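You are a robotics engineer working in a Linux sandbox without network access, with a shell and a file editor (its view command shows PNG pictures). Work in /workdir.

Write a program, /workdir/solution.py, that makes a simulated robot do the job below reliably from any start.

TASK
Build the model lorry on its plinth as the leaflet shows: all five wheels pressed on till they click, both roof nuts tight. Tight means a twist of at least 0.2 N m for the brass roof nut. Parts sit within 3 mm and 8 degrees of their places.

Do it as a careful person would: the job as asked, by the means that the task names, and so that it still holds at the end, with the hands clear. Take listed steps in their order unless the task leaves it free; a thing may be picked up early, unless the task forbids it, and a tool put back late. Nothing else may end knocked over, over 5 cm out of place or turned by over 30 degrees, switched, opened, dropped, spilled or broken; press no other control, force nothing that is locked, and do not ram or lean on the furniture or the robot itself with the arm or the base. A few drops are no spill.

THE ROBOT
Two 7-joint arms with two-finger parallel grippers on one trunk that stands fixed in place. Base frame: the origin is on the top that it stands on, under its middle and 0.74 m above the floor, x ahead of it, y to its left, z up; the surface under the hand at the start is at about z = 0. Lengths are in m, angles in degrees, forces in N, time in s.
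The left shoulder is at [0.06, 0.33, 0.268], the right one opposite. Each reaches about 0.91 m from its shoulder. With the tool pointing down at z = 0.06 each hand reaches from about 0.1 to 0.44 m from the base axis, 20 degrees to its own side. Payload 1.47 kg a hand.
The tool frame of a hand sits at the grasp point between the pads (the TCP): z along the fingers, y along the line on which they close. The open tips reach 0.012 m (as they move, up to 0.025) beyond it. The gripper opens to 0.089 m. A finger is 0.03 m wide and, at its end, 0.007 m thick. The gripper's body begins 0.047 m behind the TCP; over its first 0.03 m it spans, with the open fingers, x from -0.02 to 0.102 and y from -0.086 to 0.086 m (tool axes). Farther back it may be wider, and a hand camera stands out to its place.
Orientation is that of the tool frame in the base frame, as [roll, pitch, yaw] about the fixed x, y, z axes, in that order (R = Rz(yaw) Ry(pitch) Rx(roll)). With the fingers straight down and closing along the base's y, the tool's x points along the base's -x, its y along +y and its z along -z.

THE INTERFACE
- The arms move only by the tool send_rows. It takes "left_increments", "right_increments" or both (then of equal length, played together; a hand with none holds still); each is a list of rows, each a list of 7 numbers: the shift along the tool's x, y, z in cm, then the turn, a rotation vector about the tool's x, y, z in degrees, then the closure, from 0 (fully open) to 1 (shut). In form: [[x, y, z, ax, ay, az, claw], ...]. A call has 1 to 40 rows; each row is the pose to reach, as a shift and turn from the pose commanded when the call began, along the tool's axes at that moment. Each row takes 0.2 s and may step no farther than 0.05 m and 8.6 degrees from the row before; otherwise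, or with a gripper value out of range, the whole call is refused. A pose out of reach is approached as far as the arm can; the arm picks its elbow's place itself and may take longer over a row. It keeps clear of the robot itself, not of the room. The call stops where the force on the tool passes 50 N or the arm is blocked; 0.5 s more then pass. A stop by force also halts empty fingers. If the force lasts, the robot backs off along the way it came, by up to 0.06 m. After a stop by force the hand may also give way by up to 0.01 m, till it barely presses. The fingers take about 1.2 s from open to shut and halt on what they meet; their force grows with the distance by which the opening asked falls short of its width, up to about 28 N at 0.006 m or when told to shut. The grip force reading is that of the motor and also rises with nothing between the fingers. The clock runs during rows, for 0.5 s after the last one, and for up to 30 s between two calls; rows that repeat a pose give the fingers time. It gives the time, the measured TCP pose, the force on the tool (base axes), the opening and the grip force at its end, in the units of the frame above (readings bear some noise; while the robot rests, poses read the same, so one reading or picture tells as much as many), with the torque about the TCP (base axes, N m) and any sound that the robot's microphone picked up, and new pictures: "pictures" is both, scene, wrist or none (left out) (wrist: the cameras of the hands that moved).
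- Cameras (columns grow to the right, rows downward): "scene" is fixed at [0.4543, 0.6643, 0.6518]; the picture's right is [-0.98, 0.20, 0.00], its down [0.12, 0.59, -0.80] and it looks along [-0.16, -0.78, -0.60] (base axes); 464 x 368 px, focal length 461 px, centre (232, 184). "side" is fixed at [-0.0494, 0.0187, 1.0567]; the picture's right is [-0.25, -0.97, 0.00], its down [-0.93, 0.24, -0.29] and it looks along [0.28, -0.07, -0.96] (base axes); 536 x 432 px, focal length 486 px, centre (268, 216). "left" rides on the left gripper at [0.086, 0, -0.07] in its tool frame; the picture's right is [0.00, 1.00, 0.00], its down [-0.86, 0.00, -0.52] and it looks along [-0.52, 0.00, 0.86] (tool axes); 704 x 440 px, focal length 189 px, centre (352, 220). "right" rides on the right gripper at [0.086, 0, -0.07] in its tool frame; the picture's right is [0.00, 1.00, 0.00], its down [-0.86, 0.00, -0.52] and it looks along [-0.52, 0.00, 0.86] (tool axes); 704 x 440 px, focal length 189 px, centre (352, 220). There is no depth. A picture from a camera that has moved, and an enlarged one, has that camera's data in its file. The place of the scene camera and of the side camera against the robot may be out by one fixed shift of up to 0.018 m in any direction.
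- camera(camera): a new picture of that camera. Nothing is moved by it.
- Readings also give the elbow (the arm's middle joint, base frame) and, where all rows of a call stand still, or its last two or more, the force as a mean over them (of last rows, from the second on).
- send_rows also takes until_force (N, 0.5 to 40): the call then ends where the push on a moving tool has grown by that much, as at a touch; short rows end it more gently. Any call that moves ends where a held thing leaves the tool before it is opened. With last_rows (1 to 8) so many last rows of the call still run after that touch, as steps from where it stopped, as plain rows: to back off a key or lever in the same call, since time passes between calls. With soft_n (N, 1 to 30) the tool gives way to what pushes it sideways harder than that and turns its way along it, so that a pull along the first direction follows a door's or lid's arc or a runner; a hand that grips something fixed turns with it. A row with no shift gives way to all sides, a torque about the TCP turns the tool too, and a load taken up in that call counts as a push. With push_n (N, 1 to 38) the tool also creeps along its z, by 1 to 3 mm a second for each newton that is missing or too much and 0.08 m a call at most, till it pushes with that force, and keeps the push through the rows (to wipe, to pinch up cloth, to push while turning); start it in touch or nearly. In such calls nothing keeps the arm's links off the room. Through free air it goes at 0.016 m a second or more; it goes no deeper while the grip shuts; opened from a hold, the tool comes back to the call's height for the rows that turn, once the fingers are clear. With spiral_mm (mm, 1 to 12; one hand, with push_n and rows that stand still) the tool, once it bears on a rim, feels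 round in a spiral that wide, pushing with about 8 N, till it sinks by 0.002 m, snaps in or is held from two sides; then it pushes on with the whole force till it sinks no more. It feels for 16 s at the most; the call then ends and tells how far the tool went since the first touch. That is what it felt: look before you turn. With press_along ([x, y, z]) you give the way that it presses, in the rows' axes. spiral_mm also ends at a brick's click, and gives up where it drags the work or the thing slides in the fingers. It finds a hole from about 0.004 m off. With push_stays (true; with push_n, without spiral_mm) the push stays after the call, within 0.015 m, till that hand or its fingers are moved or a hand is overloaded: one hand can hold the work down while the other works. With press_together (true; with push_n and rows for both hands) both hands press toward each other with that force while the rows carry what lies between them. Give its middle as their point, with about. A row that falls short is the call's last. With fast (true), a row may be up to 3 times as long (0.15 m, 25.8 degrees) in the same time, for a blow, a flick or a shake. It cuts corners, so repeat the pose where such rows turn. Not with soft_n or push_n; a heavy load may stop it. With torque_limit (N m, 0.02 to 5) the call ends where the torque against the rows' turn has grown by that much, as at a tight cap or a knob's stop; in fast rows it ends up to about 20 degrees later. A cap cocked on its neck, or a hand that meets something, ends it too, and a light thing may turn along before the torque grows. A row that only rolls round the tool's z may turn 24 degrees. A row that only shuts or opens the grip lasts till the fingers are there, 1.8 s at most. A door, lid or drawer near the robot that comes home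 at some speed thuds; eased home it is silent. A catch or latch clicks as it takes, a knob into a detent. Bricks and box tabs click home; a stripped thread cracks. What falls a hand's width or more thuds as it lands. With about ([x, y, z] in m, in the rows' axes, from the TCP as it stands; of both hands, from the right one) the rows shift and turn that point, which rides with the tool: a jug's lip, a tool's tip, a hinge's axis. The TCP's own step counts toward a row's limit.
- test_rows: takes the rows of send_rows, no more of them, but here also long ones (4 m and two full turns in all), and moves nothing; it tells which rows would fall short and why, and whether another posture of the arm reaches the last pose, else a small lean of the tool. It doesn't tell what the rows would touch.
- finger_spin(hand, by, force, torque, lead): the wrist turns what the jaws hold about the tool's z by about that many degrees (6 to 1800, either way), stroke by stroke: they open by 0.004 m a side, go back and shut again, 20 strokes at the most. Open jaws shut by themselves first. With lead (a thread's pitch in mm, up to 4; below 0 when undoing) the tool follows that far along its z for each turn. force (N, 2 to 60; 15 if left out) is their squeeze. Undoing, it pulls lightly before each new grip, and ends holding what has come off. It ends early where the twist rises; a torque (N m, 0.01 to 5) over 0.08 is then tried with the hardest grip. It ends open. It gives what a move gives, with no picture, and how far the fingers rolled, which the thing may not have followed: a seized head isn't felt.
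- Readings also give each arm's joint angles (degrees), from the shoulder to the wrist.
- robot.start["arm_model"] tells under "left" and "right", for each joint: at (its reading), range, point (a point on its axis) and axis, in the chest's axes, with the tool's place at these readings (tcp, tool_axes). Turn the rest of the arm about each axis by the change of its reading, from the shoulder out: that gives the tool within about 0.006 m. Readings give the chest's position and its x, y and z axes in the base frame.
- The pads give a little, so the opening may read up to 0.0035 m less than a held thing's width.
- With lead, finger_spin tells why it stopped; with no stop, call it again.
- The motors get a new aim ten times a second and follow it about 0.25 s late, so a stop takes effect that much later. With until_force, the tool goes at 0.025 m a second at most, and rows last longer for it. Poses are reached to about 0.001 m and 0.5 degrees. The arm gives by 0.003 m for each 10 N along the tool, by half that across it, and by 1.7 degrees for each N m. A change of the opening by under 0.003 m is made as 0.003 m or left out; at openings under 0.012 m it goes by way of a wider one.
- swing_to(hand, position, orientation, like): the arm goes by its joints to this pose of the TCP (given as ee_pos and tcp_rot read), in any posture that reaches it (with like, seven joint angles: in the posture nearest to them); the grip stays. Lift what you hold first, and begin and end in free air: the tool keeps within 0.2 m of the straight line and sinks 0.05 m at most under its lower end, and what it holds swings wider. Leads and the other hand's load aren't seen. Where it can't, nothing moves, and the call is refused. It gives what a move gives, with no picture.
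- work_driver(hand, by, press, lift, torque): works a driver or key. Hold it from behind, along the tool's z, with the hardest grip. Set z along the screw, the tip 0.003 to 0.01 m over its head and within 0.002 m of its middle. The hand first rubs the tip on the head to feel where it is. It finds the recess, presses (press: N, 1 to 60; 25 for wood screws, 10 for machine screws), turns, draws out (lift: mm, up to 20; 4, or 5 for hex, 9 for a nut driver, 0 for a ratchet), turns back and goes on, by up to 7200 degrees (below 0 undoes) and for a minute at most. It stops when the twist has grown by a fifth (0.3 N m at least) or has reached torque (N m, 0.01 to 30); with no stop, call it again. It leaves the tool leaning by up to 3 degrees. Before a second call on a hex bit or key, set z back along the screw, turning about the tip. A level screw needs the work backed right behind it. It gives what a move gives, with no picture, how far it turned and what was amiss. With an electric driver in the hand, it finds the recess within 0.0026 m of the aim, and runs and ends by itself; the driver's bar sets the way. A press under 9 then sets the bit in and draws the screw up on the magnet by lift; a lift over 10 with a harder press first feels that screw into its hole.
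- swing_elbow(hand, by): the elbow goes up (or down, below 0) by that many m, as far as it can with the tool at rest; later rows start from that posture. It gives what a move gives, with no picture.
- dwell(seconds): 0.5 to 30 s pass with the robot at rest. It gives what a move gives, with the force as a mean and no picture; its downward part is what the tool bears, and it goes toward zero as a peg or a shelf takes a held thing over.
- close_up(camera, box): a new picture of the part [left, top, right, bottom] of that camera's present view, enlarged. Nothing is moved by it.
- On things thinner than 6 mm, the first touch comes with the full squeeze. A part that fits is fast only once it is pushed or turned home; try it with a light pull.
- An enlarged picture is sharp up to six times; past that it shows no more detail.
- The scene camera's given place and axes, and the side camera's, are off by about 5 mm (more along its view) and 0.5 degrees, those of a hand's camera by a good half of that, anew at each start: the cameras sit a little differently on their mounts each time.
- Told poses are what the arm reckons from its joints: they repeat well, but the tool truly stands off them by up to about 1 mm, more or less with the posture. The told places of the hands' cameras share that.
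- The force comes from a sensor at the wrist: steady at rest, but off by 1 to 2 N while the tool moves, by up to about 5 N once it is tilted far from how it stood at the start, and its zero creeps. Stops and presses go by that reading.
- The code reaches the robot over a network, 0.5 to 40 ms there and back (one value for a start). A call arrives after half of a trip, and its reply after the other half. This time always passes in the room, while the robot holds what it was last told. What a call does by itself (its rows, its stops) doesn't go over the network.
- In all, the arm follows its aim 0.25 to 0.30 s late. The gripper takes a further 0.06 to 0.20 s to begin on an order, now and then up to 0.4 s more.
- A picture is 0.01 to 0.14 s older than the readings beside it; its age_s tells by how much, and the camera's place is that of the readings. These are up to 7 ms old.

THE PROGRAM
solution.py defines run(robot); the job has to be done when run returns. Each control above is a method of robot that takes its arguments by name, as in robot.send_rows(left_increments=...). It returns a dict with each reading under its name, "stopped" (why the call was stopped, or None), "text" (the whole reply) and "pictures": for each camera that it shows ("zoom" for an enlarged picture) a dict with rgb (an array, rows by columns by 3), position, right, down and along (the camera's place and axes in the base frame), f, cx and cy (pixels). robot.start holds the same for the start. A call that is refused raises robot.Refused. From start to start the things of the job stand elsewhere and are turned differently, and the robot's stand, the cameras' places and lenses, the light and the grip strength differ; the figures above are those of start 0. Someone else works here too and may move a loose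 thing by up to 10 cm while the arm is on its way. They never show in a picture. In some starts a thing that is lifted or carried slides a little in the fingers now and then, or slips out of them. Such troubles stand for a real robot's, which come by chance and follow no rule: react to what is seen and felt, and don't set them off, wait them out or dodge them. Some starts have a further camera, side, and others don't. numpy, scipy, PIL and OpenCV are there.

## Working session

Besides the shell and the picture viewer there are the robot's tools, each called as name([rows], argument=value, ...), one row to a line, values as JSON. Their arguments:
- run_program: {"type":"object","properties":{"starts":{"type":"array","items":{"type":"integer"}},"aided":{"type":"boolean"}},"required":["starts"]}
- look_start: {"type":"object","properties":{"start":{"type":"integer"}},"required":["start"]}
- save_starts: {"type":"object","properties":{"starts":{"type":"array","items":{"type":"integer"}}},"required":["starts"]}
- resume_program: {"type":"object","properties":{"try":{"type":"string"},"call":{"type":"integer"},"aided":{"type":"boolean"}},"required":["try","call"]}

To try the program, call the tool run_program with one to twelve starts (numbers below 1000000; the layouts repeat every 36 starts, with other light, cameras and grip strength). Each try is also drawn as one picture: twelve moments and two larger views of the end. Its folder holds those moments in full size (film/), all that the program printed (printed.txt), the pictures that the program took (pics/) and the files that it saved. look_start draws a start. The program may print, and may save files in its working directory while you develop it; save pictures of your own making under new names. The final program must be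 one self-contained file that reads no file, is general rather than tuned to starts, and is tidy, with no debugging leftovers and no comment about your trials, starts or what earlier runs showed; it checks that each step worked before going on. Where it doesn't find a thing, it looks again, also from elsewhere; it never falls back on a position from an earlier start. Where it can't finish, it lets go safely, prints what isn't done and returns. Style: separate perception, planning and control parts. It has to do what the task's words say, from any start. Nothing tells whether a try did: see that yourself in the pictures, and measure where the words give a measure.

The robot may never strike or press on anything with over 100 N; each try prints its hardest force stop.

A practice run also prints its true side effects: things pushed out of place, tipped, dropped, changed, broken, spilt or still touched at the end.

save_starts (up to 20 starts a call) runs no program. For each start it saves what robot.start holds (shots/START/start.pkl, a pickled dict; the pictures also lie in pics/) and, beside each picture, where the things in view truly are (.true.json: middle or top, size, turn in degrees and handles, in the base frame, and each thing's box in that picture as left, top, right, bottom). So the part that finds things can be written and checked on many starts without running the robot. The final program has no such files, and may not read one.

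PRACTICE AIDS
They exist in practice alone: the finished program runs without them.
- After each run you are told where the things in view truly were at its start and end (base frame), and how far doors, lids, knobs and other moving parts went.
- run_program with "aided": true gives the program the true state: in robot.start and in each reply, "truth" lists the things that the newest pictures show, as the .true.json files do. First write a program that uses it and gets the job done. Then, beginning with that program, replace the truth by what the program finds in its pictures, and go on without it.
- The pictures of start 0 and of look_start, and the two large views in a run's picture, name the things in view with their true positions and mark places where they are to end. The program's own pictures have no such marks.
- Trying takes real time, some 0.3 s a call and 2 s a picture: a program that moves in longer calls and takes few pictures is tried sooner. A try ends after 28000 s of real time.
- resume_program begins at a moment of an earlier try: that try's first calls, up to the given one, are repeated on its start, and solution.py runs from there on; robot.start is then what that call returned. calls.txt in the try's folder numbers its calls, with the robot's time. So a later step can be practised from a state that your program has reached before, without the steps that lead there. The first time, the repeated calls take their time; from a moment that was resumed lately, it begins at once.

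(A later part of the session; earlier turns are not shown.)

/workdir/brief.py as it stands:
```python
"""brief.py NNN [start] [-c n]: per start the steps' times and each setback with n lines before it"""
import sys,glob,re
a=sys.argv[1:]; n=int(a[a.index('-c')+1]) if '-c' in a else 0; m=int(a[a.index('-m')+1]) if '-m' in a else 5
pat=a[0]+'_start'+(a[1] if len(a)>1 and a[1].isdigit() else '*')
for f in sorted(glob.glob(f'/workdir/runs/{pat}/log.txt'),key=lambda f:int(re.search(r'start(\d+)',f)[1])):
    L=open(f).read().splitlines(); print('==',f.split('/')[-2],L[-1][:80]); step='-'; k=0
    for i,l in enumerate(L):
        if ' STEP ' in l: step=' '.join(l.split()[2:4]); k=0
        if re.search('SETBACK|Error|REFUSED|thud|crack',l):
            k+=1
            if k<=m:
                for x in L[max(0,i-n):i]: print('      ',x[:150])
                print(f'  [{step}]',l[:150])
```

run_program(starts=[5,6,11,13,20,22], aided=true)

```text
start 5: the program ran to its end; ended at 1246 s after 948 calls; force stops 0; side effects: none; picture: runs/034_start5/film.png
truly, at the start (base frame, m): lorry chassis middle [0.332, -0.376, 0.067], turned 89.0 degrees; small clockwork unit middle [0.565, -0.099, 0.019], turned -20.0 degrees; teal bonnet middle [0.425, -0.117, 0.016], turned -91.0 degrees; brass radiator middle [0.431, -0.441, 0.021], turned 118.0 degrees; red cab seat middle [0.493, -0.059, 0.02], turned 43.0 degrees; cream cab roof middle [0.501, -0.416, 0.005], turned -94.0 degrees; wooden load bed middle [0.468, -0.558, 0.025], turned 34.0 degrees; teal sideboard middle [0.222, -0.569, 0.024], turned -97.0 degrees; teal sideboard middle [0.258, -0.573, 0.024], turned -97.0 degrees; cream tailboard middle [0.294, -0.578, 0.024], turned -97.0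 degrees; lorry wheel middle [0.278, -0.093, 0.026], turned -94.0 degrees; lorry wheel middle [0.273, -0.169, 0.026], turned -94.0 degrees; lorry wheel middle [0.324, -0.097, 0.026], turned -94.0 degrees; lorry wheel middle [0.319, -0.172, 0.026], turned -94.0 degrees; steering wheel middle [0.21, -0.351, 0.005], turned -30.0 degrees; brass roof nut middle [0.354, -0.692, 0.007], turned 102.0 degrees
truly, at the end (base frame, m): lorry chassis middle [0.343, -0.387, 0.067], turned 97.0 degrees; small clockwork unit middle [0.352, -0.469, 0.075], turned -83.0 degrees; teal bonnet middle [0.353, -0.468, 0.072], turned -83.0 degrees; brass radiator middle [0.355, -0.495, 0.077], turned -83.0 degrees; red cab seat middle [0.344, -0.395, 0.076], turned 97.0 degrees; cream cab roof middle [0.347, -0.414, 0.119], turned 6.0 degrees; wooden load bed middle [0.335, -0.324, 0.081], turned 97.0 degrees; teal sideboard middle [0.359, -0.327, 0.076], turned 97.0 degrees; teal sideboard middle [0.313, -0.332, 0.076], turned 97.0 degrees; cream tailboard middle [0.331, -0.28, 0.076], turned -173.0 degrees; lorry wheel middle [0.394, -0.465, 0.045], turned 97.0 degrees; lorry wheel middle [0.376, -0.313, 0.045], turned -83.0 degrees; lorry wheel middle [0.311, -0.474, 0.045], turned -83.0 degrees; lorry wheel middle [0.294, -0.322, 0.045], turned 97.0 degrees; steering wheel middle [0.348, -0.431, 0.093], turned -120.0 degrees; brass roof nut middle [0.372, -0.411, 0.13], turned 113.0 degrees
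At the steering wheel: the nut has been moved.
At the load bed: the load bed does not go in.
At the load bed: the load bed does not go in.
At the load bed: the load bed does not go in.
At the sideboard: the sideboard does not go in.
At the sideboard: the sideboard does not go in.
At the roof: the roof slipped from the right hand.
At the nut: the nut is not where it was.
At the nut: the nut slipped from the right hand.
At the nut: the nut slipped from the right hand.
At the nut: no nut can be brought to its place.
At the nut: no nut can be brought to its place.
At the nut: no nut can be brought to its place.
At the nut: no nut can be brought to its place.
Not done: nut.

start 6: the program ran to its end; ended at 400 s after 379 calls; force stops 0; side effects: none; picture: runs/034_start6/film.png
truly, at the start (base frame, m): lorry chassis middle [0.242, -0.081, 0.067], turned 175.0 degrees; small clockwork unit middle [0.125, 0.053, 0.019], turned -61.0 degrees; teal bonnet middle [0.17, 0.271, 0.016], turned -164.0 degrees; brass radiator middle [0.251, 0.009, 0.021], turned 90.0 degrees; red cab seat middle [0.457, 0.29, 0.02], turned -107.0 degrees; cream cab roof middle [0.456, 0.001, 0.005], turned 120.0 degrees; wooden load bed middle [0.405, -0.428, 0.025], turned -76.0 degrees; teal sideboard middle [0.218, -0.325, 0.024], turned -80.0 degrees; teal sideboard middle [0.253, -0.318, 0.024], turned -80.0 degrees; cream tailboard middle [0.288, -0.312, 0.024], turned -80.0 degrees; lorry wheel middle [0.364, 0.206, 0.026], turned -125.0 degrees; lorry wheel middle [0.32, 0.144, 0.026], turned -125.0 degrees; lorry wheel middle [0.402, 0.179, 0.026], turned -125.0 degrees; lorry wheel middle [0.358, 0.117, 0.026], turned -125.0 degrees; steering wheel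 middle [0.465, 0.098, 0.005], turned -60.0 degrees; brass roof nut middle [0.494, -0.339, 0.007], turned 120.0 degrees
truly, at the end (base frame, m): lorry chassis middle [0.242, -0.08, 0.067], turned 175.0 degrees; small clockwork unit middle [0.325, -0.088, 0.075], turned -5.0 degrees; teal bonnet middle [0.222, 0.24, 0.016], turned -164.0 degrees; brass radiator middle [0.351, -0.09, 0.077], turned -5.0 degrees; red cab seat middle [0.457, 0.29, 0.02], turned -107.0 degrees; cream cab roof middle [0.456, 0.001, 0.005], turned 120.0 degrees; wooden load bed middle [0.405, -0.428, 0.025], turned -76.0 degrees; teal sideboard middle [0.218, -0.325, 0.024], turned -80.0 degrees; teal sideboard middle [0.253, -0.318, 0.024], turned -80.0 degrees; cream tailboard middle [0.288, -0.312, 0.024], turned -80.0 degrees; lorry wheel middle [0.328, -0.046, 0.045], turned -5.0 degrees; lorry wheel middle [0.176, -0.032, 0.045], turned 175.0 degrees; lorry wheel middle [0.321, -0.128, 0.045], turned 175.0 degrees; lorry wheel middle [0.168, -0.115, 0.045], turned -5.0 degrees; steering wheel middle [0.465, 0.098, 0.005], turned -60.0 degrees; brass roof nut middle [0.494, -0.339, 0.007], turned 120.0 degrees
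At the bonnet: no way to set the bonnet down.
At the bonnet: no way for the right arm.
At the bonnet: no way for the right arm.
At the bonnet: no way for the right arm.
At the bonnet: no way for the right arm.
At the bonnet: no way for the right arm.
At the bonnet: no way for the right arm.
At the bonnet: no way for the right arm.
At the bonnet: no way for the right arm.
At the bonnet: no way for the right arm.
At the bonnet: no way for the right arm.
At the bonnet: no way for the right arm.
At the bonnet: no way for the right arm.
At the bonnet: no way for the right arm.
At the bonnet: no way for the right arm.
At the bonnet: no way for the right arm.
At the bonnet: no way for the right arm.
At the bonnet: no way for the right arm.
At the bonnet: no way for the right arm.
At the bonnet: no way for the right arm.
At the bonnet: no way for the right arm.
At the bonnet: no way for the right arm.
At the bonnet: no way for the right arm.
At the bonnet: no way for the right arm.
At the end: no way for the right arm.
Not done: bonnet, steering wheel, seat, load bed, tailboard, sideboard, sideboard, roof, nut, nut.

start 11: the program ran to its end; ended at 840 s after 735 calls; force stops 0; side effects: none; picture: runs/034_start11/film.png
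truly, at the start (base frame, m): lorry chassis middle [0.36, -0.05, 0.067], turned -90.0 degrees; small clockwork unit middle [0.372, 0.277, 0.019], turned -174.0 degrees; teal bonnet middle [0.28, 0.219, 0.016], turned 98.0 degrees; brass radiator middle [0.467, 0.059, 0.021], turned -19.0 degrees; red cab seat middle [0.411, 0.205, 0.02], turned 150.0 degrees; cream cab roof middle [0.675, -0.329, 0.005], turned 8.0 degrees; wooden load bed middle [0.45, -0.408, 0.025], turned -41.0 degrees; teal sideboard middle [0.178, -0.173, 0.024], turned -76.0 degrees; teal sideboard middle [0.213, -0.165, 0.024], turned -76.0 degrees; cream tailboard middle [0.248, -0.156, 0.024], turned -76.0 degrees; lorry wheel middle [0.115, 0.194, 0.026], turned -77.0 degrees; lorry wheel middle [0.132, 0.12, 0.026], turned -77.0 degrees; lorry wheel middle [0.16, 0.205, 0.026], turned -77.0 degrees; lorry wheel middle [0.177, 0.131, 0.026], turned -77.0 degrees; steering wheel middle [0.128, -0.004, 0.005], turned -53.0 degrees; brass roof nut middle [0.566, -0.33, 0.007], turned 43.0 degrees
truly, at the end (base frame, m): lorry chassis middle [0.36, -0.05, 0.067], turned -90.0 degrees; small clockwork unit middle [0.372, 0.277, 0.019], turned -174.0 degrees; teal bonnet middle [0.28, 0.219, 0.016], turned 98.0 degrees; brass radiator middle [0.467, 0.059, 0.021], turned -19.0 degrees; red cab seat middle [0.411, 0.205, 0.02], turned 150.0 degrees; cream cab roof middle [0.675, -0.329, 0.005], turned 8.0 degrees; wooden load bed middle [0.45, -0.408, 0.025], turned -41.0 degrees; teal sideboard middle [0.178, -0.173, 0.024], turned -76.0 degrees; teal sideboard middle [0.213, -0.165, 0.024], turned -76.0 degrees; cream tailboard middle [0.248, -0.156, 0.024], turned -76.0 degrees;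 lorry wheel middle [0.127, 0.166, 0.026], turned -96.0 degrees; lorry wheel middle [0.402, 0.033, 0.045], turned -90.0 degrees; lorry wheel middle [0.319, -0.12, 0.045], turned 90.0 degrees; lorry wheel middle [0.319, 0.033, 0.045], turned -90.0 degrees; steering wheel middle [0.128, -0.004, 0.005], turned -53.0 degrees; brass roof nut middle [0.566, -0.33, 0.007], turned 43.0 degrees
At the wheel: the right hand cannot get down there.
At the wheel: the wheel is not where it was.
At the wheel: no wheel can be brought to its place.
At the wheel: no wheel can be brought to its place.
At the wheel: no wheel can be brought to its place.
At the wheel: no wheel can be brought to its place.
Not done: wheel, clockwork unit, radiator, bonnet, steering wheel, seat, load bed, tailboard, sideboard, sideboard, roof, nut, nut.

start 13: the program ran to its end; ended at 1190 s after 964 calls; force stops 0; side effects: none; picture: runs/034_start13/film.png
truly, at the start (base frame, m): lorry chassis middle [0.36, -0.05, 0.067], turned -90.0 degrees; small clockwork unit middle [0.185, 0.314, 0.019], turned 128.0 degrees; teal bonnet middle [0.22, 0.031, 0.016], turned -29.0 degrees; brass radiator middle [0.328, 0.159, 0.021], turned 116.0 degrees; red cab seat middle [0.421, 0.133, 0.02], turned -63.0 degrees; cream cab roof middle [0.553, -0.407, 0.005], turned -69.0 degrees; wooden load bed middle [0.335, -0.273, 0.025], turned -94.0 degrees; teal sideboard middle [0.183, -0.224, 0.024], turned -84.0 degrees; teal sideboard middle [0.218, -0.22, 0.024], turned -84.0 degrees; cream tailboard middle [0.254, -0.216, 0.024], turned -84.0 degrees; lorry wheel middle [0.151, 0.201, 0.026], turned -127.0 degrees; lorry wheel middle [0.106, 0.14, 0.026], turned -127.0 degrees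; lorry wheel middle [0.188, 0.173, 0.026], turned -127.0 degrees; lorry wheel middle [0.143, 0.112, 0.026], turned -127.0 degrees; steering wheel middle [0.374, 0.272, 0.005], turned -79.0 degrees; brass roof nut middle [0.563, -0.326, 0.007], turned 137.0 degrees
truly, at the end (base frame, m): lorry chassis middle [0.358, -0.03, 0.067], turned -87.0 degrees; small clockwork unit middle [0.355, 0.053, 0.075], turned -87.0 degrees; teal bonnet middle [0.356, 0.052, 0.072], turned -87.0 degrees; brass radiator middle [0.354, 0.079, 0.077], turned 93.0 degrees; red cab seat middle [0.358, -0.022, 0.076], turned -87.0 degrees; cream cab roof middle [0.553, -0.407, 0.005], turned -69.0 degrees; wooden load bed middle [0.361, -0.093, 0.081], turned -86.0 degrees; teal sideboard middle [0.182, -0.024, 0.003], turned 94.0 degrees; teal sideboard middle [0.338, -0.088, 0.076], turned -86.0 degrees; cream tailboard middle [0.365, -0.136, 0.076], turned 4.0 degrees; lorry wheel middle [0.403, -0.098, 0.045], turned 93.0 degrees; lorry wheel middle [0.396, 0.055, 0.045], turned -87.0 degrees; lorry wheel middle [0.32, -0.102, 0.045], turned 93.0 degrees; lorry wheel middle [0.313, 0.051, 0.045], turned 93.0 degrees; steering wheel middle [0.356, 0.014, 0.093], turned -2.0 degrees; brass roof nut middle [0.563, -0.326, 0.007], turned 137.0 degrees
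At the seat: the seat does not go in.
At the seat: the seat does not go in.
At the seat: the seat does not go in.
At the sideboard: the sideboard does not go in.
At the sideboard: the left hand did not arrive: None.
At the sideboard: the sideboard does not go in.
At the sideboard: the sideboard does not go in.
At the sideboard: the sideboard does not go in.
At the sideboard: the sideboard does not go in.
At the sideboard: the sideboard does not go in.
At the sideboard: the sideboard is not where it was.
At the sideboard: no sideboard can be brought to its place.
At the sideboard: no sideboard can be brought to its place.
At the sideboard: no sideboard can be brought to its place.
At the sideboard: no sideboard can be brought to its place.
Not done: sideboard, roof, nut, nut.

start 20: the program ran to its end; ended at 1117 s after 735 calls; force stops 0; side effects: none; picture: runs/034_start20/film.png
truly, at the start (base frame, m): lorry chassis middle [0.223, -0.155, 0.067], turned 54.0 degrees; small clockwork unit middle [0.447, 0.165, 0.019], turned -149.0 degrees; teal bonnet middle [0.555, 0.187, 0.016], turned -76.0 degrees; brass radiator middle [0.474, -0.109, 0.021], turned -137.0 degrees; red cab seat middle [0.141, 0.179, 0.02], turned 49.0 degrees; cream cab roof middle [0.459, -0.286, 0.005], turned -13.0 degrees; wooden load bed middle [0.524, -0.47, 0.025], turned -152.0 degrees; teal sideboard middle [0.299, -0.445, 0.024], turned -74.0 degrees; teal sideboard middle [0.334, -0.435, 0.024], turned -74.0 degrees; cream tailboard middle [0.368, -0.425, 0.024], turned -74.0 degrees; lorry wheel middle [0.315, 0.104, 0.026], turned -72.0 degrees; lorry wheel middle [0.339, 0.032, 0.026], turned -72.0 degrees; lorry wheel middle [0.359, 0.118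, 0.026], turned -72.0 degrees; lorry wheel middle [0.383, 0.046, 0.026], turned -72.0 degrees; steering wheel middle [0.418, -0.144, 0.005], turned -47.0 degrees; brass roof nut middle [0.396, -0.548, 0.007], turned -55.0 degrees
truly, at the end (base frame, m): lorry chassis middle [0.262, -0.136, 0.067], turned 54.0 degrees; small clockwork unit middle [0.214, -0.203, 0.075], turned 54.0 degrees; teal bonnet middle [0.213, -0.203, 0.072], turned -126.0 degrees; brass radiator middle [0.198, -0.225, 0.077], turned 54.0 degrees; red cab seat middle [0.257, -0.142, 0.076], turned 55.0 degrees; cream cab roof middle [0.246, -0.158, 0.119], turned -36.0 degrees; wooden load bed middle [0.299, -0.085, 0.081], turned 55.0 degrees; teal sideboard middle [0.314, -0.103, 0.076], turned -125.0 degrees; teal sideboard middle [0.276, -0.077, 0.076], turned -124.0 degrees; cream tailboard middle [0.324, -0.049, 0.076], turned -35.0 degrees; lorry wheel middle [0.269, -0.055, 0.045], turned -126.0 degrees; lorry wheel middle [0.18, -0.179, 0.045], turned -126.0 degrees; lorry wheel middle [0.337, -0.104, 0.045], turned -126.0 degrees; lorry wheel middle [0.247, -0.228, 0.045], turned -126.0 degrees; steering wheel middle [0.236, -0.172, 0.093], turned -158.0 degrees; brass roof nut middle [0.267, -0.173, 0.13], turned 33.0 degrees
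At the bonnet: the bonnet slipped from the left hand.
At the seat: the right hand did not arrive: None.
At the sideboard: the sideboard does not go in.
The lorry is built.

start 22: the program ran to its end; ended at 339 s after 233 calls; force stops 0; side effects: none; picture: runs/034_start22/film.png
truly, at the start (base frame, m): lorry chassis middle [0.241, -0.039, 0.067], turned 165.0 degrees; small clockwork unit middle [0.141, 0.109, 0.019], turned -27.0 degrees; teal bonnet middle [0.365, 0.355, 0.016], turned -34.0 degrees; brass radiator middle [0.504, 0.377, 0.021], turned -155.0 degrees; red cab seat middle [0.36, 0.239, 0.02], turned -48.0 degrees; cream cab roof middle [0.332, 0.123, 0.005], turned 125.0 degrees; wooden load bed middle [0.24, -0.372, 0.025], turned -96.0 degrees; teal sideboard middle [0.093, -0.212, 0.024], turned -86.0 degrees; teal sideboard middle [0.129, -0.209, 0.024], turned -86.0 degrees; cream tailboard middle [0.165, -0.206, 0.024], turned -86.0 degrees; lorry wheel middle [0.235, 0.317, 0.026], turned -99.0 degrees; lorry wheel middle [0.224, 0.242, 0.026], turned -99.0 degrees; lorry wheel middle [0.281, 0.31, 0.026], turned -99.0 degrees; lorry wheel middle [0.269, 0.235, 0.026], turned -99.0 degrees; steering wheel middle [0.029, 0.169, 0.005], turned 136.0 degrees; brass roof nut middle [0.56, -0.309, 0.007], turned 77.0 degrees
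truly, at the end (base frame, m): lorry chassis middle [0.241, -0.04, 0.067], turned 165.0 degrees; small clockwork unit middle [0.141, 0.109, 0.019], turned -27.0 degrees; teal bonnet middle [0.365, 0.355, 0.016], turned -34.0 degrees; brass radiator middle [0.504, 0.377, 0.021], turned -155.0 degrees; red cab seat middle [0.36, 0.239, 0.02], turned -48.0 degrees; cream cab roof middle [0.332, 0.123, 0.005], turned 125.0 degrees; wooden load bed middle [0.24, -0.372, 0.025], turned -96.0 degrees; teal sideboard middle [0.093, -0.212, 0.024], turned -86.0 degrees; teal sideboard middle [0.129, -0.209, 0.024], turned -86.0 degrees; cream tailboard middle [0.165, -0.206, 0.024], turned -86.0 degrees; lorry wheel middle [0.184, 0.019, 0.045], turned -15.0 degrees; lorry wheel middle [0.205, 0.074, 0.007], turned -92.0 degrees; lorry wheel middle [0.31, -0.101, 0.045], turned 165.0 degrees; lorry wheel middle [0.332, -0.021, 0.045], turned -15.0 degrees; steering wheel middle [0.029, 0.169, 0.005], turned 136.0 degrees; brass roof nut middle [0.56, -0.309, 0.007], turned 77.0 degrees
At the wheel: the right arm was stopped: stopped (right hand): the arm was blocked (forearm on something outside); the commanded pose is now the measured one.
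At the wheel: the wheel slipped from the right hand.
At the wheel: no wheel can be brought to its place.
At the wheel: no wheel can be brought to its place.
At the wheel: no wheel can be brought to its place.
At the wheel: no wheel can be brought to its place.
Not done: wheel, clockwork unit, radiator, bonnet, steering wheel, seat, load bed, tailboard, sideboard, sideboard, roof, nut, nut.
```

```bash
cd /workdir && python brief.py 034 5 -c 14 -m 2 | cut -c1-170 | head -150
```

```text
== 034_start5 948 END real 2956 fitted 15
       327     measure bonnet s 0.80 m 0.000 c 0.41 [-0.  -0.1 -0.  -0.3 -0.  -0.1] err [-0.3 -0.1  0.4]
       327     measure chassis s 0.69 m 0.000 c 0.59 [ 0.4 -0.1 -0.4 -0.2  0.1 -0. ] err [ 0.1  0.  -1.6]
       327     out 47.4 aside 0.4 turn 0.4 F [-0.4 -0.3  0.3] 
       329     out 3.1 aside 0.6 turn 0.2 F [-0.8 -0.1  0.8] touch
       331     measure bonnet s 0.76 m 0.000 c 0.66 [ 0.   0.1 -2.5  0.  -0.  -0. ] err [-0.6  0.3 -0.2]
       331     measure chassis s 0.59 m 0.002 c 0.60 [-0.4  0.3 -0.6 -0.1  0.1  0.2] err [-0.3  0.3 -2.2]
       331     out 4.2 aside 0.2 turn 0.5 F [-1.  -0.2  0. ] 
       333     out 0.9 aside 0.2 turn 0.2 F [-1.2  0.1  1. ] touch
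       336     measure chassis s 0.68 m 0.001 c 0.54 [ 0.3  0.2  0.5  0.1 -0.1 -0.2] err [-0.   0.5 -1.8]
       336     measure bonnet s 0.73 m 0.000 c 0.59 [0.  0.2 0.3 0.  0.1 0.1] err [-0.2 -0.3 -0.9]
       336   released out 0.3 aside 0.3 turn 0.2
       336 STEP 7 steering wheel clock 475.1 real 893
       336   plan steering wheel [ 209. -351.    4.] to chassis w 26.0 tip [ 0. -9.  6.] total 2.94 right lean 15 [ 29 -13 -19 137 163 -66 -40] cost 1.21 ret
       341   forgot nut
  [7 steering] 341 SETBACK the nut has been moved
       450     out 13.5 aside 0.4 turn 0.3 F [-0.2  0.3  0.6] 
       452     out 10.4 aside 2.1 turn 0.3 F [-0.2  0.4  0.7] touch
       454     measure load bed s 0.74 m 0.000 c 0.90 [-0. -0.  0.  0. -0. -0.] err [-0.5 -0.2  0.2]
       454     measure chassis s 0.57 m 0.007 c 0.40 [-0.1 -0.4  0.5  0.1 -0.1 -0.1] err [-0.3 -3.9 -1. ]
       454     out 13.9 aside 2.6 turn 0.2 F [-0.2  0.   0.3] 
       456     out 9.8 aside 2.0 turn 0.3 F [-1.   0.3  1.6] touch
       458     measure load bed s 0.73 m 0.000 c 0.86 [-0.  0. -0.  0.  0. -0.] err [-0.1 -0.1  0.5]
       458     measure chassis s 0.59 m 0.007 c 0.40 [ 0.1  0.4 -0.3 -0.   0.1  0.2] err [-0.2 -3.5 -1.3]
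       458     out 13.5 aside 2.0 turn 0.2 F [-0.5  0.   0.2] 
       460     out 10.1 aside 2.6 turn 0.5 F [-0.4  0.4  1.2] touch
       462     measure load bed s 0.73 m 0.000 c 0.91 [ 0.   0.   0.1  0.1 -0.   0. ] err [ 0.2 -0.2  0.1]
       462     measure chassis s 0.57 m 0.010 c 0.33 [-0.3 -0.  -0.  -0.   0.  -0.2] err [-0.4 -3.5 -1.3]
       462     out 13.1 aside 2.1 turn 0.4 F [-0.7  0.1  0.5] 
       464     out 10.4 aside 2.4 turn 0.4 F [-0.3  0.   1.3] touch
  [9 load] 466 SETBACK the load bed does not go in
       498     out 13.2 aside 0.8 turn 0.4 F [-0.3  0.1  0.1] 
       500     out 10.1 aside 1.8 turn 0.3 F [-0.5  0.5  1.3] touch
       502     measure load bed s 0.75 m 0.000 c 0.90 [-0. -0.  0. -0. -0.  0.] err [-0.6  0.1  0.3]
       502     measure chassis s 0.58 m 0.001 c 0.36 [-0.2 -0.   0.2  0.1 -0.1 -0.1] err [-0.4 -3.5 -1.1]
       502     out 12.9 aside 1.9 turn 0.2 F [-0.2  0.3  0.5] 
       504     out 9.9 aside 2.4 turn 0.3 F [-0.2  0.4  1.9] touch
       506     measure load bed s 0.73 m 0.000 c 0.90 [ 0.  0. -0.  0.  0.  0.] err [ 0.2 -0.3  0.2]
       506     measure chassis s 0.56 m 0.008 c 0.36 [ 0.1 -0.2 -0.2 -0.2  0.2  0. ] err [-0.2 -3.6 -1.4]
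       506     out 13.3 aside 1.9 turn 0.3 F [-0.1 -0.1  0.6] 
       508     out 10.2 aside 1.8 turn 0.3 F [-0.5 -0.1  1.8] touch
       510     measure load bed s 0.74 m 0.000 c 0.89 [ 0. -0. -0. -0. -0.  0.] err [-0.3  0.   0.7]
       510     measure chassis s 0.56 m 0.014 c 0.40 [ 0.1  0.1  0.3 -0.3 -0.2 -0.2] err [-0.2 -3.5 -1.1]
       510     out 13.8 aside 2.4 turn 0.6 F [-0.1  0.4  0.3] 
       512     out 10.0 aside 1.5 turn 0.3 F [0.1 0.  1. ] touch
  [9 load] 514 SETBACK the load bed does not go in
       667     measure chassis s 0.66 m 0.018 c 0.71 [-1.7  1.8 -0.2 -0.  -0.   1.1] err [ 1.1  0.6 -1.1]
       667     measure load bed s 0.80 m 0.021 c 0.90 [-0. -0. -0. -0. -0.  0.] err [ 0.2 -0.2  0. ]
       667     out 7.3 aside 0.4 turn 1.1 F [ 1.1 -4.1 -0.8] 
       669     out 4.5 aside 0.8 turn 0.4 F [ 0.6 -2.9  2. ] touch
       671     measure sideboard s 0.72 m 0.000 c 0.90 [-0.1 -0.1 -0.1 -0.1 -0.1  0.1] err [ 0.6 -1.1  3.8]
       671     measure chassis s 0.67 m 0.019 c 0.77 [-0.4  0.2  0.   0.1 -0.1 -0.1] err [ 0.7  0.8 -1. ]
       671     measure load bed s 0.79 m 0.021 c 0.84 [ 0.   0.   0.   0.  -0.1  0.1] err [-0.2 -0.   0.2]
       671     out 7.0 aside 0.6 turn 0.5 F [ 1.8 -2.1 -1.4] 
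       673     out 4.1 aside 0.6 turn 0.4 F [ 2.8 -0.9  1.5] touch
       675     measure sideboard s 0.70 m 0.000 c 0.93 [ 0.  -0.1 -0.  -0.2  0.  -0. ] err [ 0.9 -0.9  3.3]
       675     measure chassis s 0.68 m 0.016 c 0.71 [-0.8  0.2  0.1 -0.1 -0.   0.3] err [ 0.9  1.1 -0.9]
       675     measure load bed s 0.78 m 0.018 c 0.91 [-0.   0.   0.1  0.  -0.1  0.1] err [0.5 0.2 0.3]
       675     out 7.4 aside 0.6 turn 0.4 F [3.2 0.1 0.1] 
       677     out 6.5 aside 0.3 turn 0.5 F [ 2.5 -3.2  0.1] touch
  [11 sideboard] 679 SETBACK the sideboard does not go in
       759     measure chassis s 0.59 m 0.000 c 0.72 [-0.6 -1.3  0.4 -0.1  0.3  0.1] err [ 2.8  1.  -0.7]
       759     measure load bed s 0.65 m 0.000 c 0.90 [ 0.1  0.1 -0.   0.1 -0.3  0.2] err [-0.4 -0.6 -1. ]
       759     out 7.6 aside 2.3 turn 0.6 F [-0.4  5.3 -0.5] 
       761     out 6.6 aside 1.3 turn 0.4 F [-1.8  4.5  0.7] touch
       763     measure sideboard s 0.77 m 0.000 c 0.93 [-0.1  0.1  0.1 -0.   0.2  0.1] err [-0.3  2.   3.7]
       763     measure chassis s 0.62 m 0.000 c 0.74 [ 0.2 -4.2 -0.2  0.1  0.2  0.3] err [ 2.   0.8 -0.9]
       763     measure load bed s 0.68 m 0.000 c 0.91 [-0.1  0.  -0.1  0.1  0.2  0.1] err [-0.4 -0.8 -1.2]
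       763     out 10.0 aside 2.3 turn 0.6 F [-0.5  3.8 -1. ] 
       765     out 4.8 aside 2.0 turn 0.6 F [-0.3  5.8  1.3] touch
       767     measure sideboard s 0.77 m 0.000 c 0.93 [ 0.   0.  -0.1  0.2 -0.2 -0.1] err [-0.1  2.7  3.3]
       767     measure chassis s 0.63 m 0.000 c 0.70 [-0.2 -3.5  0.   0.  -0.1  0.7] err [ 1.8  1.3 -0.9]
       767     measure load bed s 0.69 m 0.000 c 0.96 [-0.   0.1  0.   0.1 -0.   0.1] err [-0.4 -0.4 -1.1]
       767     out 7.5 aside 2.1 turn 0.7 F [-0.5  5.4 -0.7] 
       769     out 4.8 aside 2.1 turn 0.5 F [-2.9  4.   2.3] touch
  [12 sideboard] 771 SETBACK the sideboard does not go in
       789     out 7.7 aside 0.6 turn 0.5 F [ 2.4 -2.1 -0.3] touch
       791     measure sideboard s 0.55 m 0.000 c 0.88 [ 0.1 -0.1 -0.1 -0.2 -0.  -0.2] err [-0.1 -1.9  3.4]
       791     measure chassis s 0.58 m 0.005 c 0.67 [-2.4  1.   0.8 -0.3  1.9 -0.9] err [-0.2  1.3  0.4]
       791     measure load bed s 0.68 m 0.000 c 0.80 [-0.2 -0.1  0.3 -0.   0.3  0. ] err [-0.   0.2  0.1]
       791     out 7.8 aside 1.3 turn 2.2 F [ 2.7 -2.2 -1.3] 
       793     out 1.7 aside 1.1 turn 0.4 F [ 1.5 -2.9  1.6] touch
       796     measure chassis s 0.56 m 0.000 c 0.60 [ 0.3 -0.2 -1.2  0.1 -2.   0.4] err [-0.3  1.1 -0.8]
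       796     measure sideboard s 0.72 m 0.000 c 0.97 [ 0.6  1.  -2.  -0.3 -1.5 -0.5] err [ 0.4 -1.  -2.5]
       796   released out -2.0 aside 0.6 turn 1.2
       796 STEP 13 roof clock 1005.5 real 2412
       796   plan roof [ 500. -419.    5.] to chassis w 76.2 tip [ 0. -8.  4.] total 1.77 right lean 0 [ 26   9 -40 112   6  62 167] cost 1.20 ret 0.06 sweep
       803     measure roof s 0.79 m 0.000 c 0.59 [ 0.8  2.6 -0.1 -0.  -0.2  0. ] err [-0.7 -0.5 -0.1]
       806     grip 76.0 (76.2) 27.1
       807    ! send_rows stopped in row 3 (right hand): the held thing left the tool; the commanded pose is now the measured one None
  [13 roof] 807 SETBACK the roof slipped from the right hand
       820     grip 76.0 (76.2) 27.3
       821   put right lean 0 [-17 -33   0 150   0  63  66] cost 0.03 ret 0.00 sweep 0
       826     measure roof s 0.66 m 0.000 c 0.60 [ 0.  -0.2 -3.7 -3.1 -0.3  0. ] err [-0.4  0.1  0.2]
       826     measure chassis s 0.54 m 0.000 c 0.57 [-0.2 -1.  -0.2  0.3  0.   0.4] err [-0.5 -0.1 -1. ]
       829     measure roof s 0.61 m 0.000 c 0.61 [-0.   0.1 -0.1 -0.   0.  -0. ] err [-0.2 -0.2 -0.4]
       829     measure chassis s 0.48 m 0.000 c 0.65 [ 0.5 -0.2 -0.2 -0.3  0.1 -0.4] err [-0.  -0.3 -1.2]
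       829     out 18.0 aside 0.3 turn 0.5 F [0.3 0.1 0.9] 
       831     out 0.4 aside 0.4 turn 0.2 F [-0.6  0.1  1.8] touch
       834     measure chassis s 0.57 m 0.000 c 0.49 [-0.1 -0.2  0.  -0.5  0.1  0.2] err [-0.1 -0.3 -1.2]
       834     measure roof s 0.74 m 0.000 c 0.77 [ 0.1 -0.3  0.1  0.7 -0.2 -0.1] err [-0.4 -0.2 -0.1]
       834   released out 0.1 aside 0.7 turn 0.8
       834 STEP 14 nut clock 1055.2 real 2507
       834   plan nut [ 337. -814.    6.] to chassis w 24.2 tip [0. 0. 5.] total 0.89 right lean 0 [ -60   18    0   97    0   65 -120] cost 0.54 ret 0.00 sw
       841     measure nut s 0.16 m 0.052 c 0.86 [ 0.1  4.7 -0.   0.  -0.  -0. ] 
  [14 nut] 841 SETBACK the nut is not where it was
       829     out 18.0 aside 0.3 turn 0.5 F [0.3 0.1 0.9] 
       831     out 0.4 aside 0.4 turn 0.2 F [-0.6  0.1  1.8] touch
       834     measure chassis s 0.57 m 0.000 c 0.49 [-0.1 -0.2  0.  -0.5  0.1  0.2] err [-0.1 -0.3 -1.2]
       834     measure roof s 0.74 m 0.000 c 0.77 [ 0.1 -0.3  0.1  0.7 -0.2 -0.1] err [-0.4 -0.2 -0.1]
       834   released out 0.1 aside 0.7 turn 0.8
       834 STEP 14 nut clock 1055.2 real 2507
       834   plan nut [ 337. -814.    6.] to chassis w 24.2 tip [0. 0. 5.] total 0.89 right lean 0 [ -60   18    0   97    0   65 -120] cost 0.54 ret 0.00 sw
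       841     measure nut s 0.16 m 0.052 c 0.86 [ 0.1  4.7 -0.   0.  -0.  -0. ] 
       841 SETBACK the nut is not where it was
       845   identify 0.62 nut [ 339. -807.    0.] [0. 0. 1.] |
       845   plan nut [ 339. -807.    6.] to chassis w 24.2 tip [0. 0. 5.] total 0.71 right lean 0 [ -60   17    0   99    0   65 -150] cost 0.42 ret 0.00 sw
       851     measure nut s 0.47 m 0.000 c 0.94 [-0.1  0.5 -0.1  0.1 -0.1  0. ] 
       854     grip 24.8 (24.2) 28.4
       855   put right lean 0 [ -15  -28    0  147    0   62 -141] cost 0.00 ret 0.00 sweep 300
  [14 nut] 857    ! swing_to stopped (right hand): the held thing left the tool; the commanded pose is now the measured one thud
       927     grip 24.4 (24.2) 28.5
       928   stroke 300 z 153.7 w 24.4 [ 1.6 -0.1 -0.6] [-0.06, 0.09, -0.04] [-69. -37.  52. 151.  34.  59. 138.]
       931     grip 24.4 (24.2) 27.8
       932   stroke 300 z 154.0 w 24.4 [-1.8 -2.   1.3] [-0.12, 0.08, -0.01] [-69. -37.  52. 151.  34.  60. 138.]
       935     grip 24.4 (24.2) 27.8
       936    ! send_rows stopped in row 5 (right hand): the torque grew by the amount asked; the commanded pose is now the measured one None
       936   stroke 69 z 154.5 w 24.1 [-0.4  0.4  1.7] [-0.08, 0.06, -0.06] [-24. -24.  10. 152.   5.  51. -70.]
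       940     grip 24.8 (24.2) 28.1
       941    ! send_rows stopped in row 9 (right hand): the torque grew by the amount asked; the commanded pose is now the measured one None
       941   stroke 23 z 154.5 w 24.4 [0.4 0.8 1.5] [-0.07, 0.03, -0.13] [ -16.  -23.    2.  152.    1.   51. -112.]
       946     measure chassis s 0.56 m 0.001 c 0.81 [-0.2 -0.  -0.   0.1 -0.   0.1] err [-0.   0.3 -0.9]
       946     measure nut s 0.58 m 0.000 c 0.98 [-0.3 -0.7 -0.1 -1.1  0.4  0. ] err [-0.4 -0.2  0.2]
       946   released out -0.1 aside 0.7 turn 1.1
       946 STEP 15 nut clock 1230.8 real 2933
  [15 nut] 946 SETBACK no nut can be brought to its place
       928   stroke 300 z 153.7 w 24.4 [ 1.6 -0.1 -0.6] [-0.06, 0.09, -0.04] [-69. -37.  52. 151.  34.  59. 138.]
       931     grip 24.4 (24.2) 27.8
       932   stroke 300 z 154.0 w 24.4 [-1.8 -2.   1.3] [-0.12, 0.08, -0.01] [-69. -37.  52. 151.  34.  60. 138.]
       935     grip 24.4 (24.2) 27.8
       936    ! send_rows stopped in row 5 (right hand): the torque grew by the amount asked; the commanded pose is now the measured one None
       936   stroke 69 z 154.5 w 24.1 [-0.4  0.4  1.7] [-0.08, 0.06, -0.06] [-24. -24.  10. 152.   5.  51. -70.]
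       940     grip 24.8 (24.2) 28.1
       941    ! send_rows stopped in row 9 (right hand): the torque grew by the amount asked; the commanded pose is now the measured one None
       941   stroke 23 z 154.5 w 24.4 [0.4 0.8 1.5] [-0.07, 0.03, -0.13] [ -16.  -23.    2.  152.    1.   51. -112.]
       946     measure chassis s 0.56 m 0.001 c 0.81 [-0.2 -0.  -0.   0.1 -0.   0.1] err [-0.   0.3 -0.9]
       946     measure nut s 0.58 m 0.000 c 0.98 [-0.3 -0.7 -0.1 -1.1  0.4  0. ] err [-0.4 -0.2  0.2]
       946   released out -0.1 aside 0.7 turn 1.1
       946 STEP 15 nut clock 1230.8 real 2933
       946 SETBACK no nut can be brought to its place
```

```bash
cd /workdir && cat src/c1_edges.py src/c2_search.py; cat exp/show.py
```

```text
# ======================================================================================
# Perception
# ======================================================================================

EDGE_BIAS = 0.25 * MM

# The table top as a camera usually shows it: the logarithms of green over red and over blue, and of green.
TABLE_TINT = np.array([0.21, 0.17])
TABLE_LIGHT = 4.7
HUES = {"teal": 50 * DEG, "purple": 160 * DEG, "red": -134 * DEG, "yellow": -70 * DEG}


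class View:
    """A picture with the pose of its camera (x right, y down, z along), the hand in it and what blocks it."""

    def __init__(self, rgb, camera, focal, centre, hand):
        self.rgb = rgb
        self.camera = camera
        self.focal = focal
        self.centre = np.asarray(centre, float)
        self.hand = hand
        self.blockers = []
        self.size = np.array(rgb.shape[1::-1])
        self.tone = np.log(rgb.astype(np.float32) + 25)

    def project(self, points):
        local = carry(inverse(self.camera), points)
        depth = np.maximum(local[..., 2:], 1e-3)
        return self.centre + self.focal * local[..., :2] / depth

    def inside(self, pixels, border=0):
        return ((pixels >= border) & (pixels <= self.size - 1 - border)).all(-1)

    def rays(self, pixels):
        flat = (np.asarray(pixels, float) - self.centre) / self.focal
        return np.concatenate([flat, np.ones(flat.shape[:-1] + (1,))], -1) @ self.camera[:3, :3].T

    def on_level(self, pixels, height):
        rays = self.rays(pixels)
        return self.camera[:3, 3] + rays * (height - self.camera[2, 3]) / np.minimum(rays[..., 2:], -1e-6)

    def pixel_size(self, point):
        return carry(inverse(self.camera), point)[2] / self.focal

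    @cached_property
    def fingers(self):
        """Which pixels the hand itself may take up."""
        return self.covered([self.hand], 3 * MM)

    @cached_property
    def against_table(self):
        """How each pixel differs from the green table top in hue, in richness and in light."""
        tone = np.log(cv2.GaussianBlur(self.rgb.astype(np.float32), (0, 0), 1.0) + 4)
        light = tone[..., 1]
        tint = light[..., None] - tone[..., ::2]
        samples, levels = tint[::3, ::3].reshape(-1, 2), light[::3, ::3].ravel()
        greenish = (samples.sum(1) > 0.24) & (levels > 3.4) & ~self.fingers[::3, ::3].ravel()
        green, level = TABLE_TINT, TABLE_LIGHT
        for width in (0.1, 0.07, 0.05, 0.04, 0.04):
            weights = np.r_[greenish * np.exp(-0.5 * ((samples - green) ** 2).sum(1) / width**2), 20]
            green = np.average(np.vstack([samples, TABLE_TINT]), 0, weights)
            level = np.average(np.r_[levels, TABLE_LIGHT], 0, weights)
        tint = tint - green
        return tint @ unit(TABLE_TINT[::-1] * [1, -1]), tint @ unit(TABLE_TINT), light - level

    @cached_property
    def bare(self):
        """Which pixels show the bare table top."""
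        hue, richness, light = self.against_table
        stray = np.hypot(hue / 0.075, richness / np.where(richness > 0, 0.16, 0.11))
        return ndimage.binary_opening((stray < 1) & (light > -1.2) & (light < 0.55), np.ones((3, 3)))

    @cached_property
    def filled(self):
        """Which pixels show anything but the table top, small holes in things included."""
        return ndimage.binary_fill_holes(~self.bare)

    @cached_property
    def _colours(self):
        hue, richness, light = self.against_table
        richness = richness + np.linalg.norm(TABLE_TINT)
        angle, strength = np.arctan2(hue, richness), np.hypot(hue, richness)
        masks = {name: (strength > 0.15) & (np.abs(wrap(angle - middle)) < 33 * DEG) for name, middle in HUES.items()}
        masks["dark"] = (strength < 0.17 - 0.3 * np.minimum(light + 0.7, 0)) & (light < 0.3)
        masks["pale"] = (strength < 0.3) & (richness < 0.2) & (light > 0.1)
        return masks

    def showing(self, kind):
        """Which pixels show one of a kind's colours."""
        return np.any([self._colours[name] for name in kind.colours.split()], 0)

    @cached_property
    def open_table(self):
        """The wide, even stretches of bare table top: no look-alike with an edge round it counts."""
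        hue, _, light = self.against_table
        even = (np.abs(hue) < 0.05) & (ndimage.gaussian_gradient_magnitude(light, 0.8) < 0.035)
        labels, _ = ndimage.label(ndimage.binary_opening(self.bare & even, np.ones((3, 3))))
        return ndimage.binary_dilation((labels > 0) & (np.bincount(labels.ravel())[labels] > 2500)) & self.bare

    def silhouette(self, shape, where, shrink=1):
        """The pixels that a shape covers, in a picture made smaller by a whole factor."""
        canvas = np.zeros((self.size[::-1] + shrink - 1) // shrink, np.uint8)
        pixels = np.clip(self.project(carry(where, shape.corners)) / shrink, -4000, 4000)
        for hull in np.split(np.rint(pixels * 16).astype(np.int32), np.cumsum([len(h) for h in shape.hulls])[:-1]):
            cv2.fillConvexPoly(canvas, cv2.convexHull(hull), 1, shift=4)
        return canvas.astype(bool)

    def covered(self, drawn, margin):
        """The pixels that some shapes cover or come near to."""
        mask = np.zeros(self.size[::-1], np.uint8)
        for shape, where in drawn:
            width = 1 + 2 * int(np.ceil(margin / max(self.pixel_size(where[:3, 3]), 0.15 * MM)))
            mask |= cv2.dilate(self.silhouette(shape, where).astype(np.uint8), np.ones((width, width), np.uint8))
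        return mask > 0

    def core(self, shape, where, margin):
        """The pixels well within a shape's silhouette."""
        width = 1 + 2 * int(np.ceil(margin / max(self.pixel_size(where[:3, 3]), 0.15 * MM)))
        return cv2.erode(self.silhouette(shape, where).astype(np.uint8), np.ones((width, width), np.uint8)) > 0

    def missing(self, shape, where):
        """The share of a shape's silhouette in which the bare table top shows instead."""
        core = self.core(shape, where, 1.5 * MM)
        return np.count_nonzero(core & ~self.filled & ~self.fingers) / max(np.count_nonzero(core), 1)

    def blocked(self, points):
        hidden = np.zeros(len(points), bool)
        for shape, where, skin in self.blockers:
            back = inverse(where)
            hidden |= shape.hides(carry(back, points), carry(back, self.camera[:3, 3]), skin)
        return hidden

    def likeness(self, kind, where):
        """The share of a thing's visible surface that shows its colours; a half if none of it is visible."""
        points = kind.shape.surface[::1 + len(kind.shape.surface) // 700]
        points = carry(where, points[~kind.shape.hides(points, carry(inverse(where), self.camera[:3, 3]))])
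        pixels = self.project(points[~self.blocked(points)])
        columns, rows = np.rint(pixels[self.inside(pixels)]).astype(int).T
        return (np.count_nonzero(self.showing(kind)[rows, columns]) + 3) / (len(rows) + 6)

    def edges(self, shape, where):
        """The visible edge points of a shape (own frame), their pixels and their normals in the picture."""
        eye = carry(inverse(where), self.camera[:3, 3])
        points, tangents = shape.outline(eye)
        steep = np.abs((unit(eye - points) * tangents).sum(1)) > 0.97
        keep = self.inside(self.project(carry(where, points)), 3) & ~steep
        points, tangents = points[keep], tangents[keep]
        keep = ~shape.hides(points, eye) & ~self.blocked(carry(where, points))
        points, tangents = points[keep], tangents[keep]
        pixels = self.project(carry(where, points))
        along = unit(self.project(carry(where, points + 0.1 * MM * tangents)) - pixels)
        return points, pixels, along[:, ::-1] * [1, -1]

    def contrast(self, pixels, normals, reach):
        """The steps in colour met along each normal within reach pixels: offsets and strengths (0 to 1)."""
        offsets = np.arange(-reach - 4, reach + 5)
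        along = normals[:, ::-1] * [-1, 1]
        profile = 0
        for slide in (-1.5, 0, 1.5):
            spots = (pixels + slide * along)[:, None] + offsets[:, None] * normals[:, None]
            profile = profile + cv2.remap(self.tone, spots.astype(np.float32), None, cv2.INTER_LINEAR,
                                          borderMode=cv2.BORDER_REPLICATE) / 3
        slope = np.linalg.norm(ndimage.gaussian_filter1d(profile, 0.9, axis=1, order=1), axis=2)[:, 3:-3]
        before, middle, after = slope[:, :-2], slope[:, 1:-1], slope[:, 2:]
        peak = (middle >= before) & (middle > after)
        nudge = 0.5 * (before - after) / np.minimum(before - 2 * middle + after, -1e-9)
        return offsets[4:-4] + np.where(peak, nudge, 0), np.where(peak, middle**2 / (middle**2 + 0.04**2), 0)


@dataclass
class Fit:
    """A fitted pose and the share of the shape's edges that the picture bears out."""
    pose: np.ndarray
    support: float


def fit_edges(view, shape, guess, spread, reach, axes=np.eye(3), start=None):
    """Fit a shape's pose to the edges in a view.

    spread tells how far the pose may be off the guess, as shifts along the axes and turns about them;
    reach is how far edges are sought from the start, which is the guess unless another is given.
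    """
    whiten = np.kron(np.eye(2), axes.T @ guess[:3, :3]) / np.maximum(spread, 1e-6)[:, None]
    prior = whiten.T @ whiten
    where = guess if start is None else start
    for narrowing in (1.0, 0.4, 0.0):
        points, pixels, normals = view.edges(shape, where)
        if len(points) < 12:
            return Fit(guess, 0.0)
        width = np.clip(narrowing * reach / view.pixel_size(carry(where, points.mean(0))), 2.5, 80)
        offsets, strengths = view.contrast(pixels, normals, int(width) + 1)
        moved = [view.project(carry(where @ from_twist(step), points)) for step in 1e-5 * np.eye(6)]
        slopes = ((np.array(moved) - pixels) * normals).sum(2).T / 1e-5
        so_far, step, index = to_twist(inverse(guess) @ where), np.zeros(6), np.arange(len(slopes))
        for sigma in np.maximum(width * np.geomspace(0.6, 0.25, 8), 0.8):
            votes = strengths * np.exp(-0.5 * ((offsets - (slopes @ step)[:, None]) / sigma) ** 2)
            best = votes.argmax(1)
            pull = slopes.T * votes[index, best] / (2 * sigma) ** 2
            step = np.linalg.solve(pull @ slopes + prior, pull @ offsets[index, best] - prior @ so_far)
        where = where @ from_twist(step)
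    return Fit(where, float(votes.max(1).mean()))


def track(view, shape, guess, spread, axes=np.eye(3), reach=3 * MM, enough=0.7):
    """The best fit near a guess; unless the first one is good enough, others are begun where the guess is in doubt."""
    best = fit_edges(view, shape, guess, spread, reach, axes)
    doubts = spread * np.repeat([1, shape.radius], 3) / reach
    for count, index, sign in itertools.product((1, 2), np.argsort(-doubts), (-1, 1)):
        if best.support < enough and doubts[index] > 0.8 * count:
            twist = np.eye(6)[index] * sign * count * 1.3 * spread / doubts
            start = guess @ from_twist(np.kron(np.eye(2), guess[:3, :3].T @ axes) @ twist)
            best = max(best, fit_edges(view, shape, guess, spread, reach, axes, start), key=lambda fit: fit.support)
    again = fit_edges(view, shape, guess, spread, MM, axes, best.pose)
    return again if again.support > 0.9 * best.support else best


def settle_depth(view, shape, guess, fitted, spread, axes):
    """Slide a fitted pose along the line of sight, where one picture tells little, to agree with the guess."""
    middle = carry(fitted, shape.middle)
    sight = middle - view.camera[:3, 3]
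    doubt = np.linalg.norm(sight) * EDGE_BIAS / shape.radius
    along, off = unit(sight) @ axes / spread[:3], (middle - carry(guess, shape.middle)) @ axes / spread[:3]
    return shifted(fitted, -unit(sight) * (along @ off) / (along @ along + doubt**-2))


def find_mount(view, tool, opening):
    """How the camera truly sits on the hand, from where it sees the fingers."""
    spread = np.array([4 * MM, 4 * MM, 4 * MM, 0.2 * DEG, 0.2 * DEG, 0.2 * DEG])
    view.blockers = []
    fit = track(view, draw_finger_edges(opening), tool, spread, tool[:3, :3], 3.5 * MM, enough=0.9)
    return Fit(inverse(fit.pose) @ view.camera, fit.support)


ON_TABLE = np.array([5 * MM, 5 * MM, 0.5 * MM, 0.1 * DEG, 0.1 * DEG, 8 * DEG])


def find_patches(view, hidden):
    """The whole patches in a view that stand out from the table top, less thin cords and what is hidden."""
    scale = view.pixel_size(view.on_level(view.size / 2, 0))
    brush = cv2.getStructuringElement(cv2.MORPH_ELLIPSE, (1 + 2 * int(np.clip(3.2 * MM / scale, 2, 12)),) * 2)
    solid = ~view.bare & ~hidden
    holes, _ = ndimage.label(~solid)
    solid |= (np.bincount(holes.ravel()) * scale**2 < (9 * MM) ** 2)[holes]
    labels, count = ndimage.label(cv2.morphologyEx(solid.astype(np.uint8), cv2.MORPH_OPEN, brush))
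    cut = np.r_[labels[0], labels[-1], labels[:, 0], labels[:, -1]]
    return [labels == label for label in range(1, count + 1) if label not in cut]


def centroid(mask):
    moments = cv2.moments(mask.astype(np.uint8))
    return np.array([moments["m10"], moments["m01"]]) / max(moments["m00"], 1)


def overlap(first, second):
    return np.count_nonzero(first & second) / max(np.count_nonzero(first | second), 1)


def match_outline(view, patch, hidden, shape, rest, shrink=3):
    """The places and turns on the table at which a shape, resting in a given way, covers a patch best."""
    small, seen = patch[::shrink, ::shrink], ~hidden[::shrink, ::shrink]
    middle = carry(rest, shape.middle)
    spot = view.on_level(centroid(patch), middle[2])
    yaws = np.linspace(0, 2 * np.pi, int(np.clip(shape.radius / MM, 24, 90)), endpoint=False)
    poses, scores = [], []
    for yaw in yaws:
        where = pose(spot, turn(Z, yaw)) @ pose(-middle) @ rest
        drawn = view.silhouette(shape, where, shrink) & seen
        if not 0.3 < drawn.sum() / max(small.sum(), 1) < 3:
            return []
        poses.append(shifted(where, spot - view.on_level(centroid(drawn) * shrink, middle[2])))
        scores.append(overlap(view.silhouette(shape, poses[-1], shrink) & seen, small))
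    scores = np.array(scores)
    peaks = (scores >= ndimage.maximum_filter1d(scores, len(yaws) // 8, mode="wrap")) & (scores > 0.55)
    return [poses[index] for index in np.argsort(-scores) if peaks[index]][:4]


def recognise(view, patch, hidden, shape, rests):
    """The pose at which a shape explains a patch best, scored by its edges and by its silhouette."""
    def judge(guess, enough):
        fit = track(view, shape, guess, ON_TABLE, reach=max(4 * MM, 0.06 * shape.radius), enough=enough)
        fit.pose = slid(guess, fit.pose)
        drawn = view.silhouette(shape, fit.pose)
        shown = drawn.any() and np.mean(hidden[drawn]) < 0.25
        return Fit(fit.pose, shown * fit.support * overlap(drawn & ~hidden, patch) ** 2)

    fits = [judge(guess, 0) for rest in rests for guess in match_outline(view, patch, hidden, shape, rest)]
    fits += [judge(fit.pose, 0.7) for fit in fits if fit.support > 0.25 and shape.radius > 0.06]
    return max(fits, key=lambda fit: fit.support, default=Fit(np.eye(4), 0.0))
"""show.py run call.. : the pictures of those calls with the state that held AFTER measuring (next view's state) or before (-b)"""
from lab import *
import dev_tools as D
args=[a for a in sys.argv[1:] if not a.startswith('-')]; run=args[0]; calls=[int(a) for a in args[1:]]
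V=views(run,lambda d:not calls or d['call'] in calls); ims=[]
for v in V:
    if calls and v.d['call'] not in calls: continue
    im=(255*(bgr(v)/255.)**.75).astype(np.uint8)
    if '-n' not in sys.argv:
        palms=[Thing(Kind('hand',Shape(),'dark')) for _ in range(2)]; b=D.bench(v.d['state'],palms)
        for t in b.placed:
            b._stage(v,t); overlay(im,v,t.kind.shape,t.pose)
    if '-m' in sys.argv: im[~v.filled]//=3
    cv2.putText(im,str(v.d['call']),(3,14),0,.5,(0,255,255)); ims.append(im)
tile(ims,2 if len(ims)>1 else 1)
```

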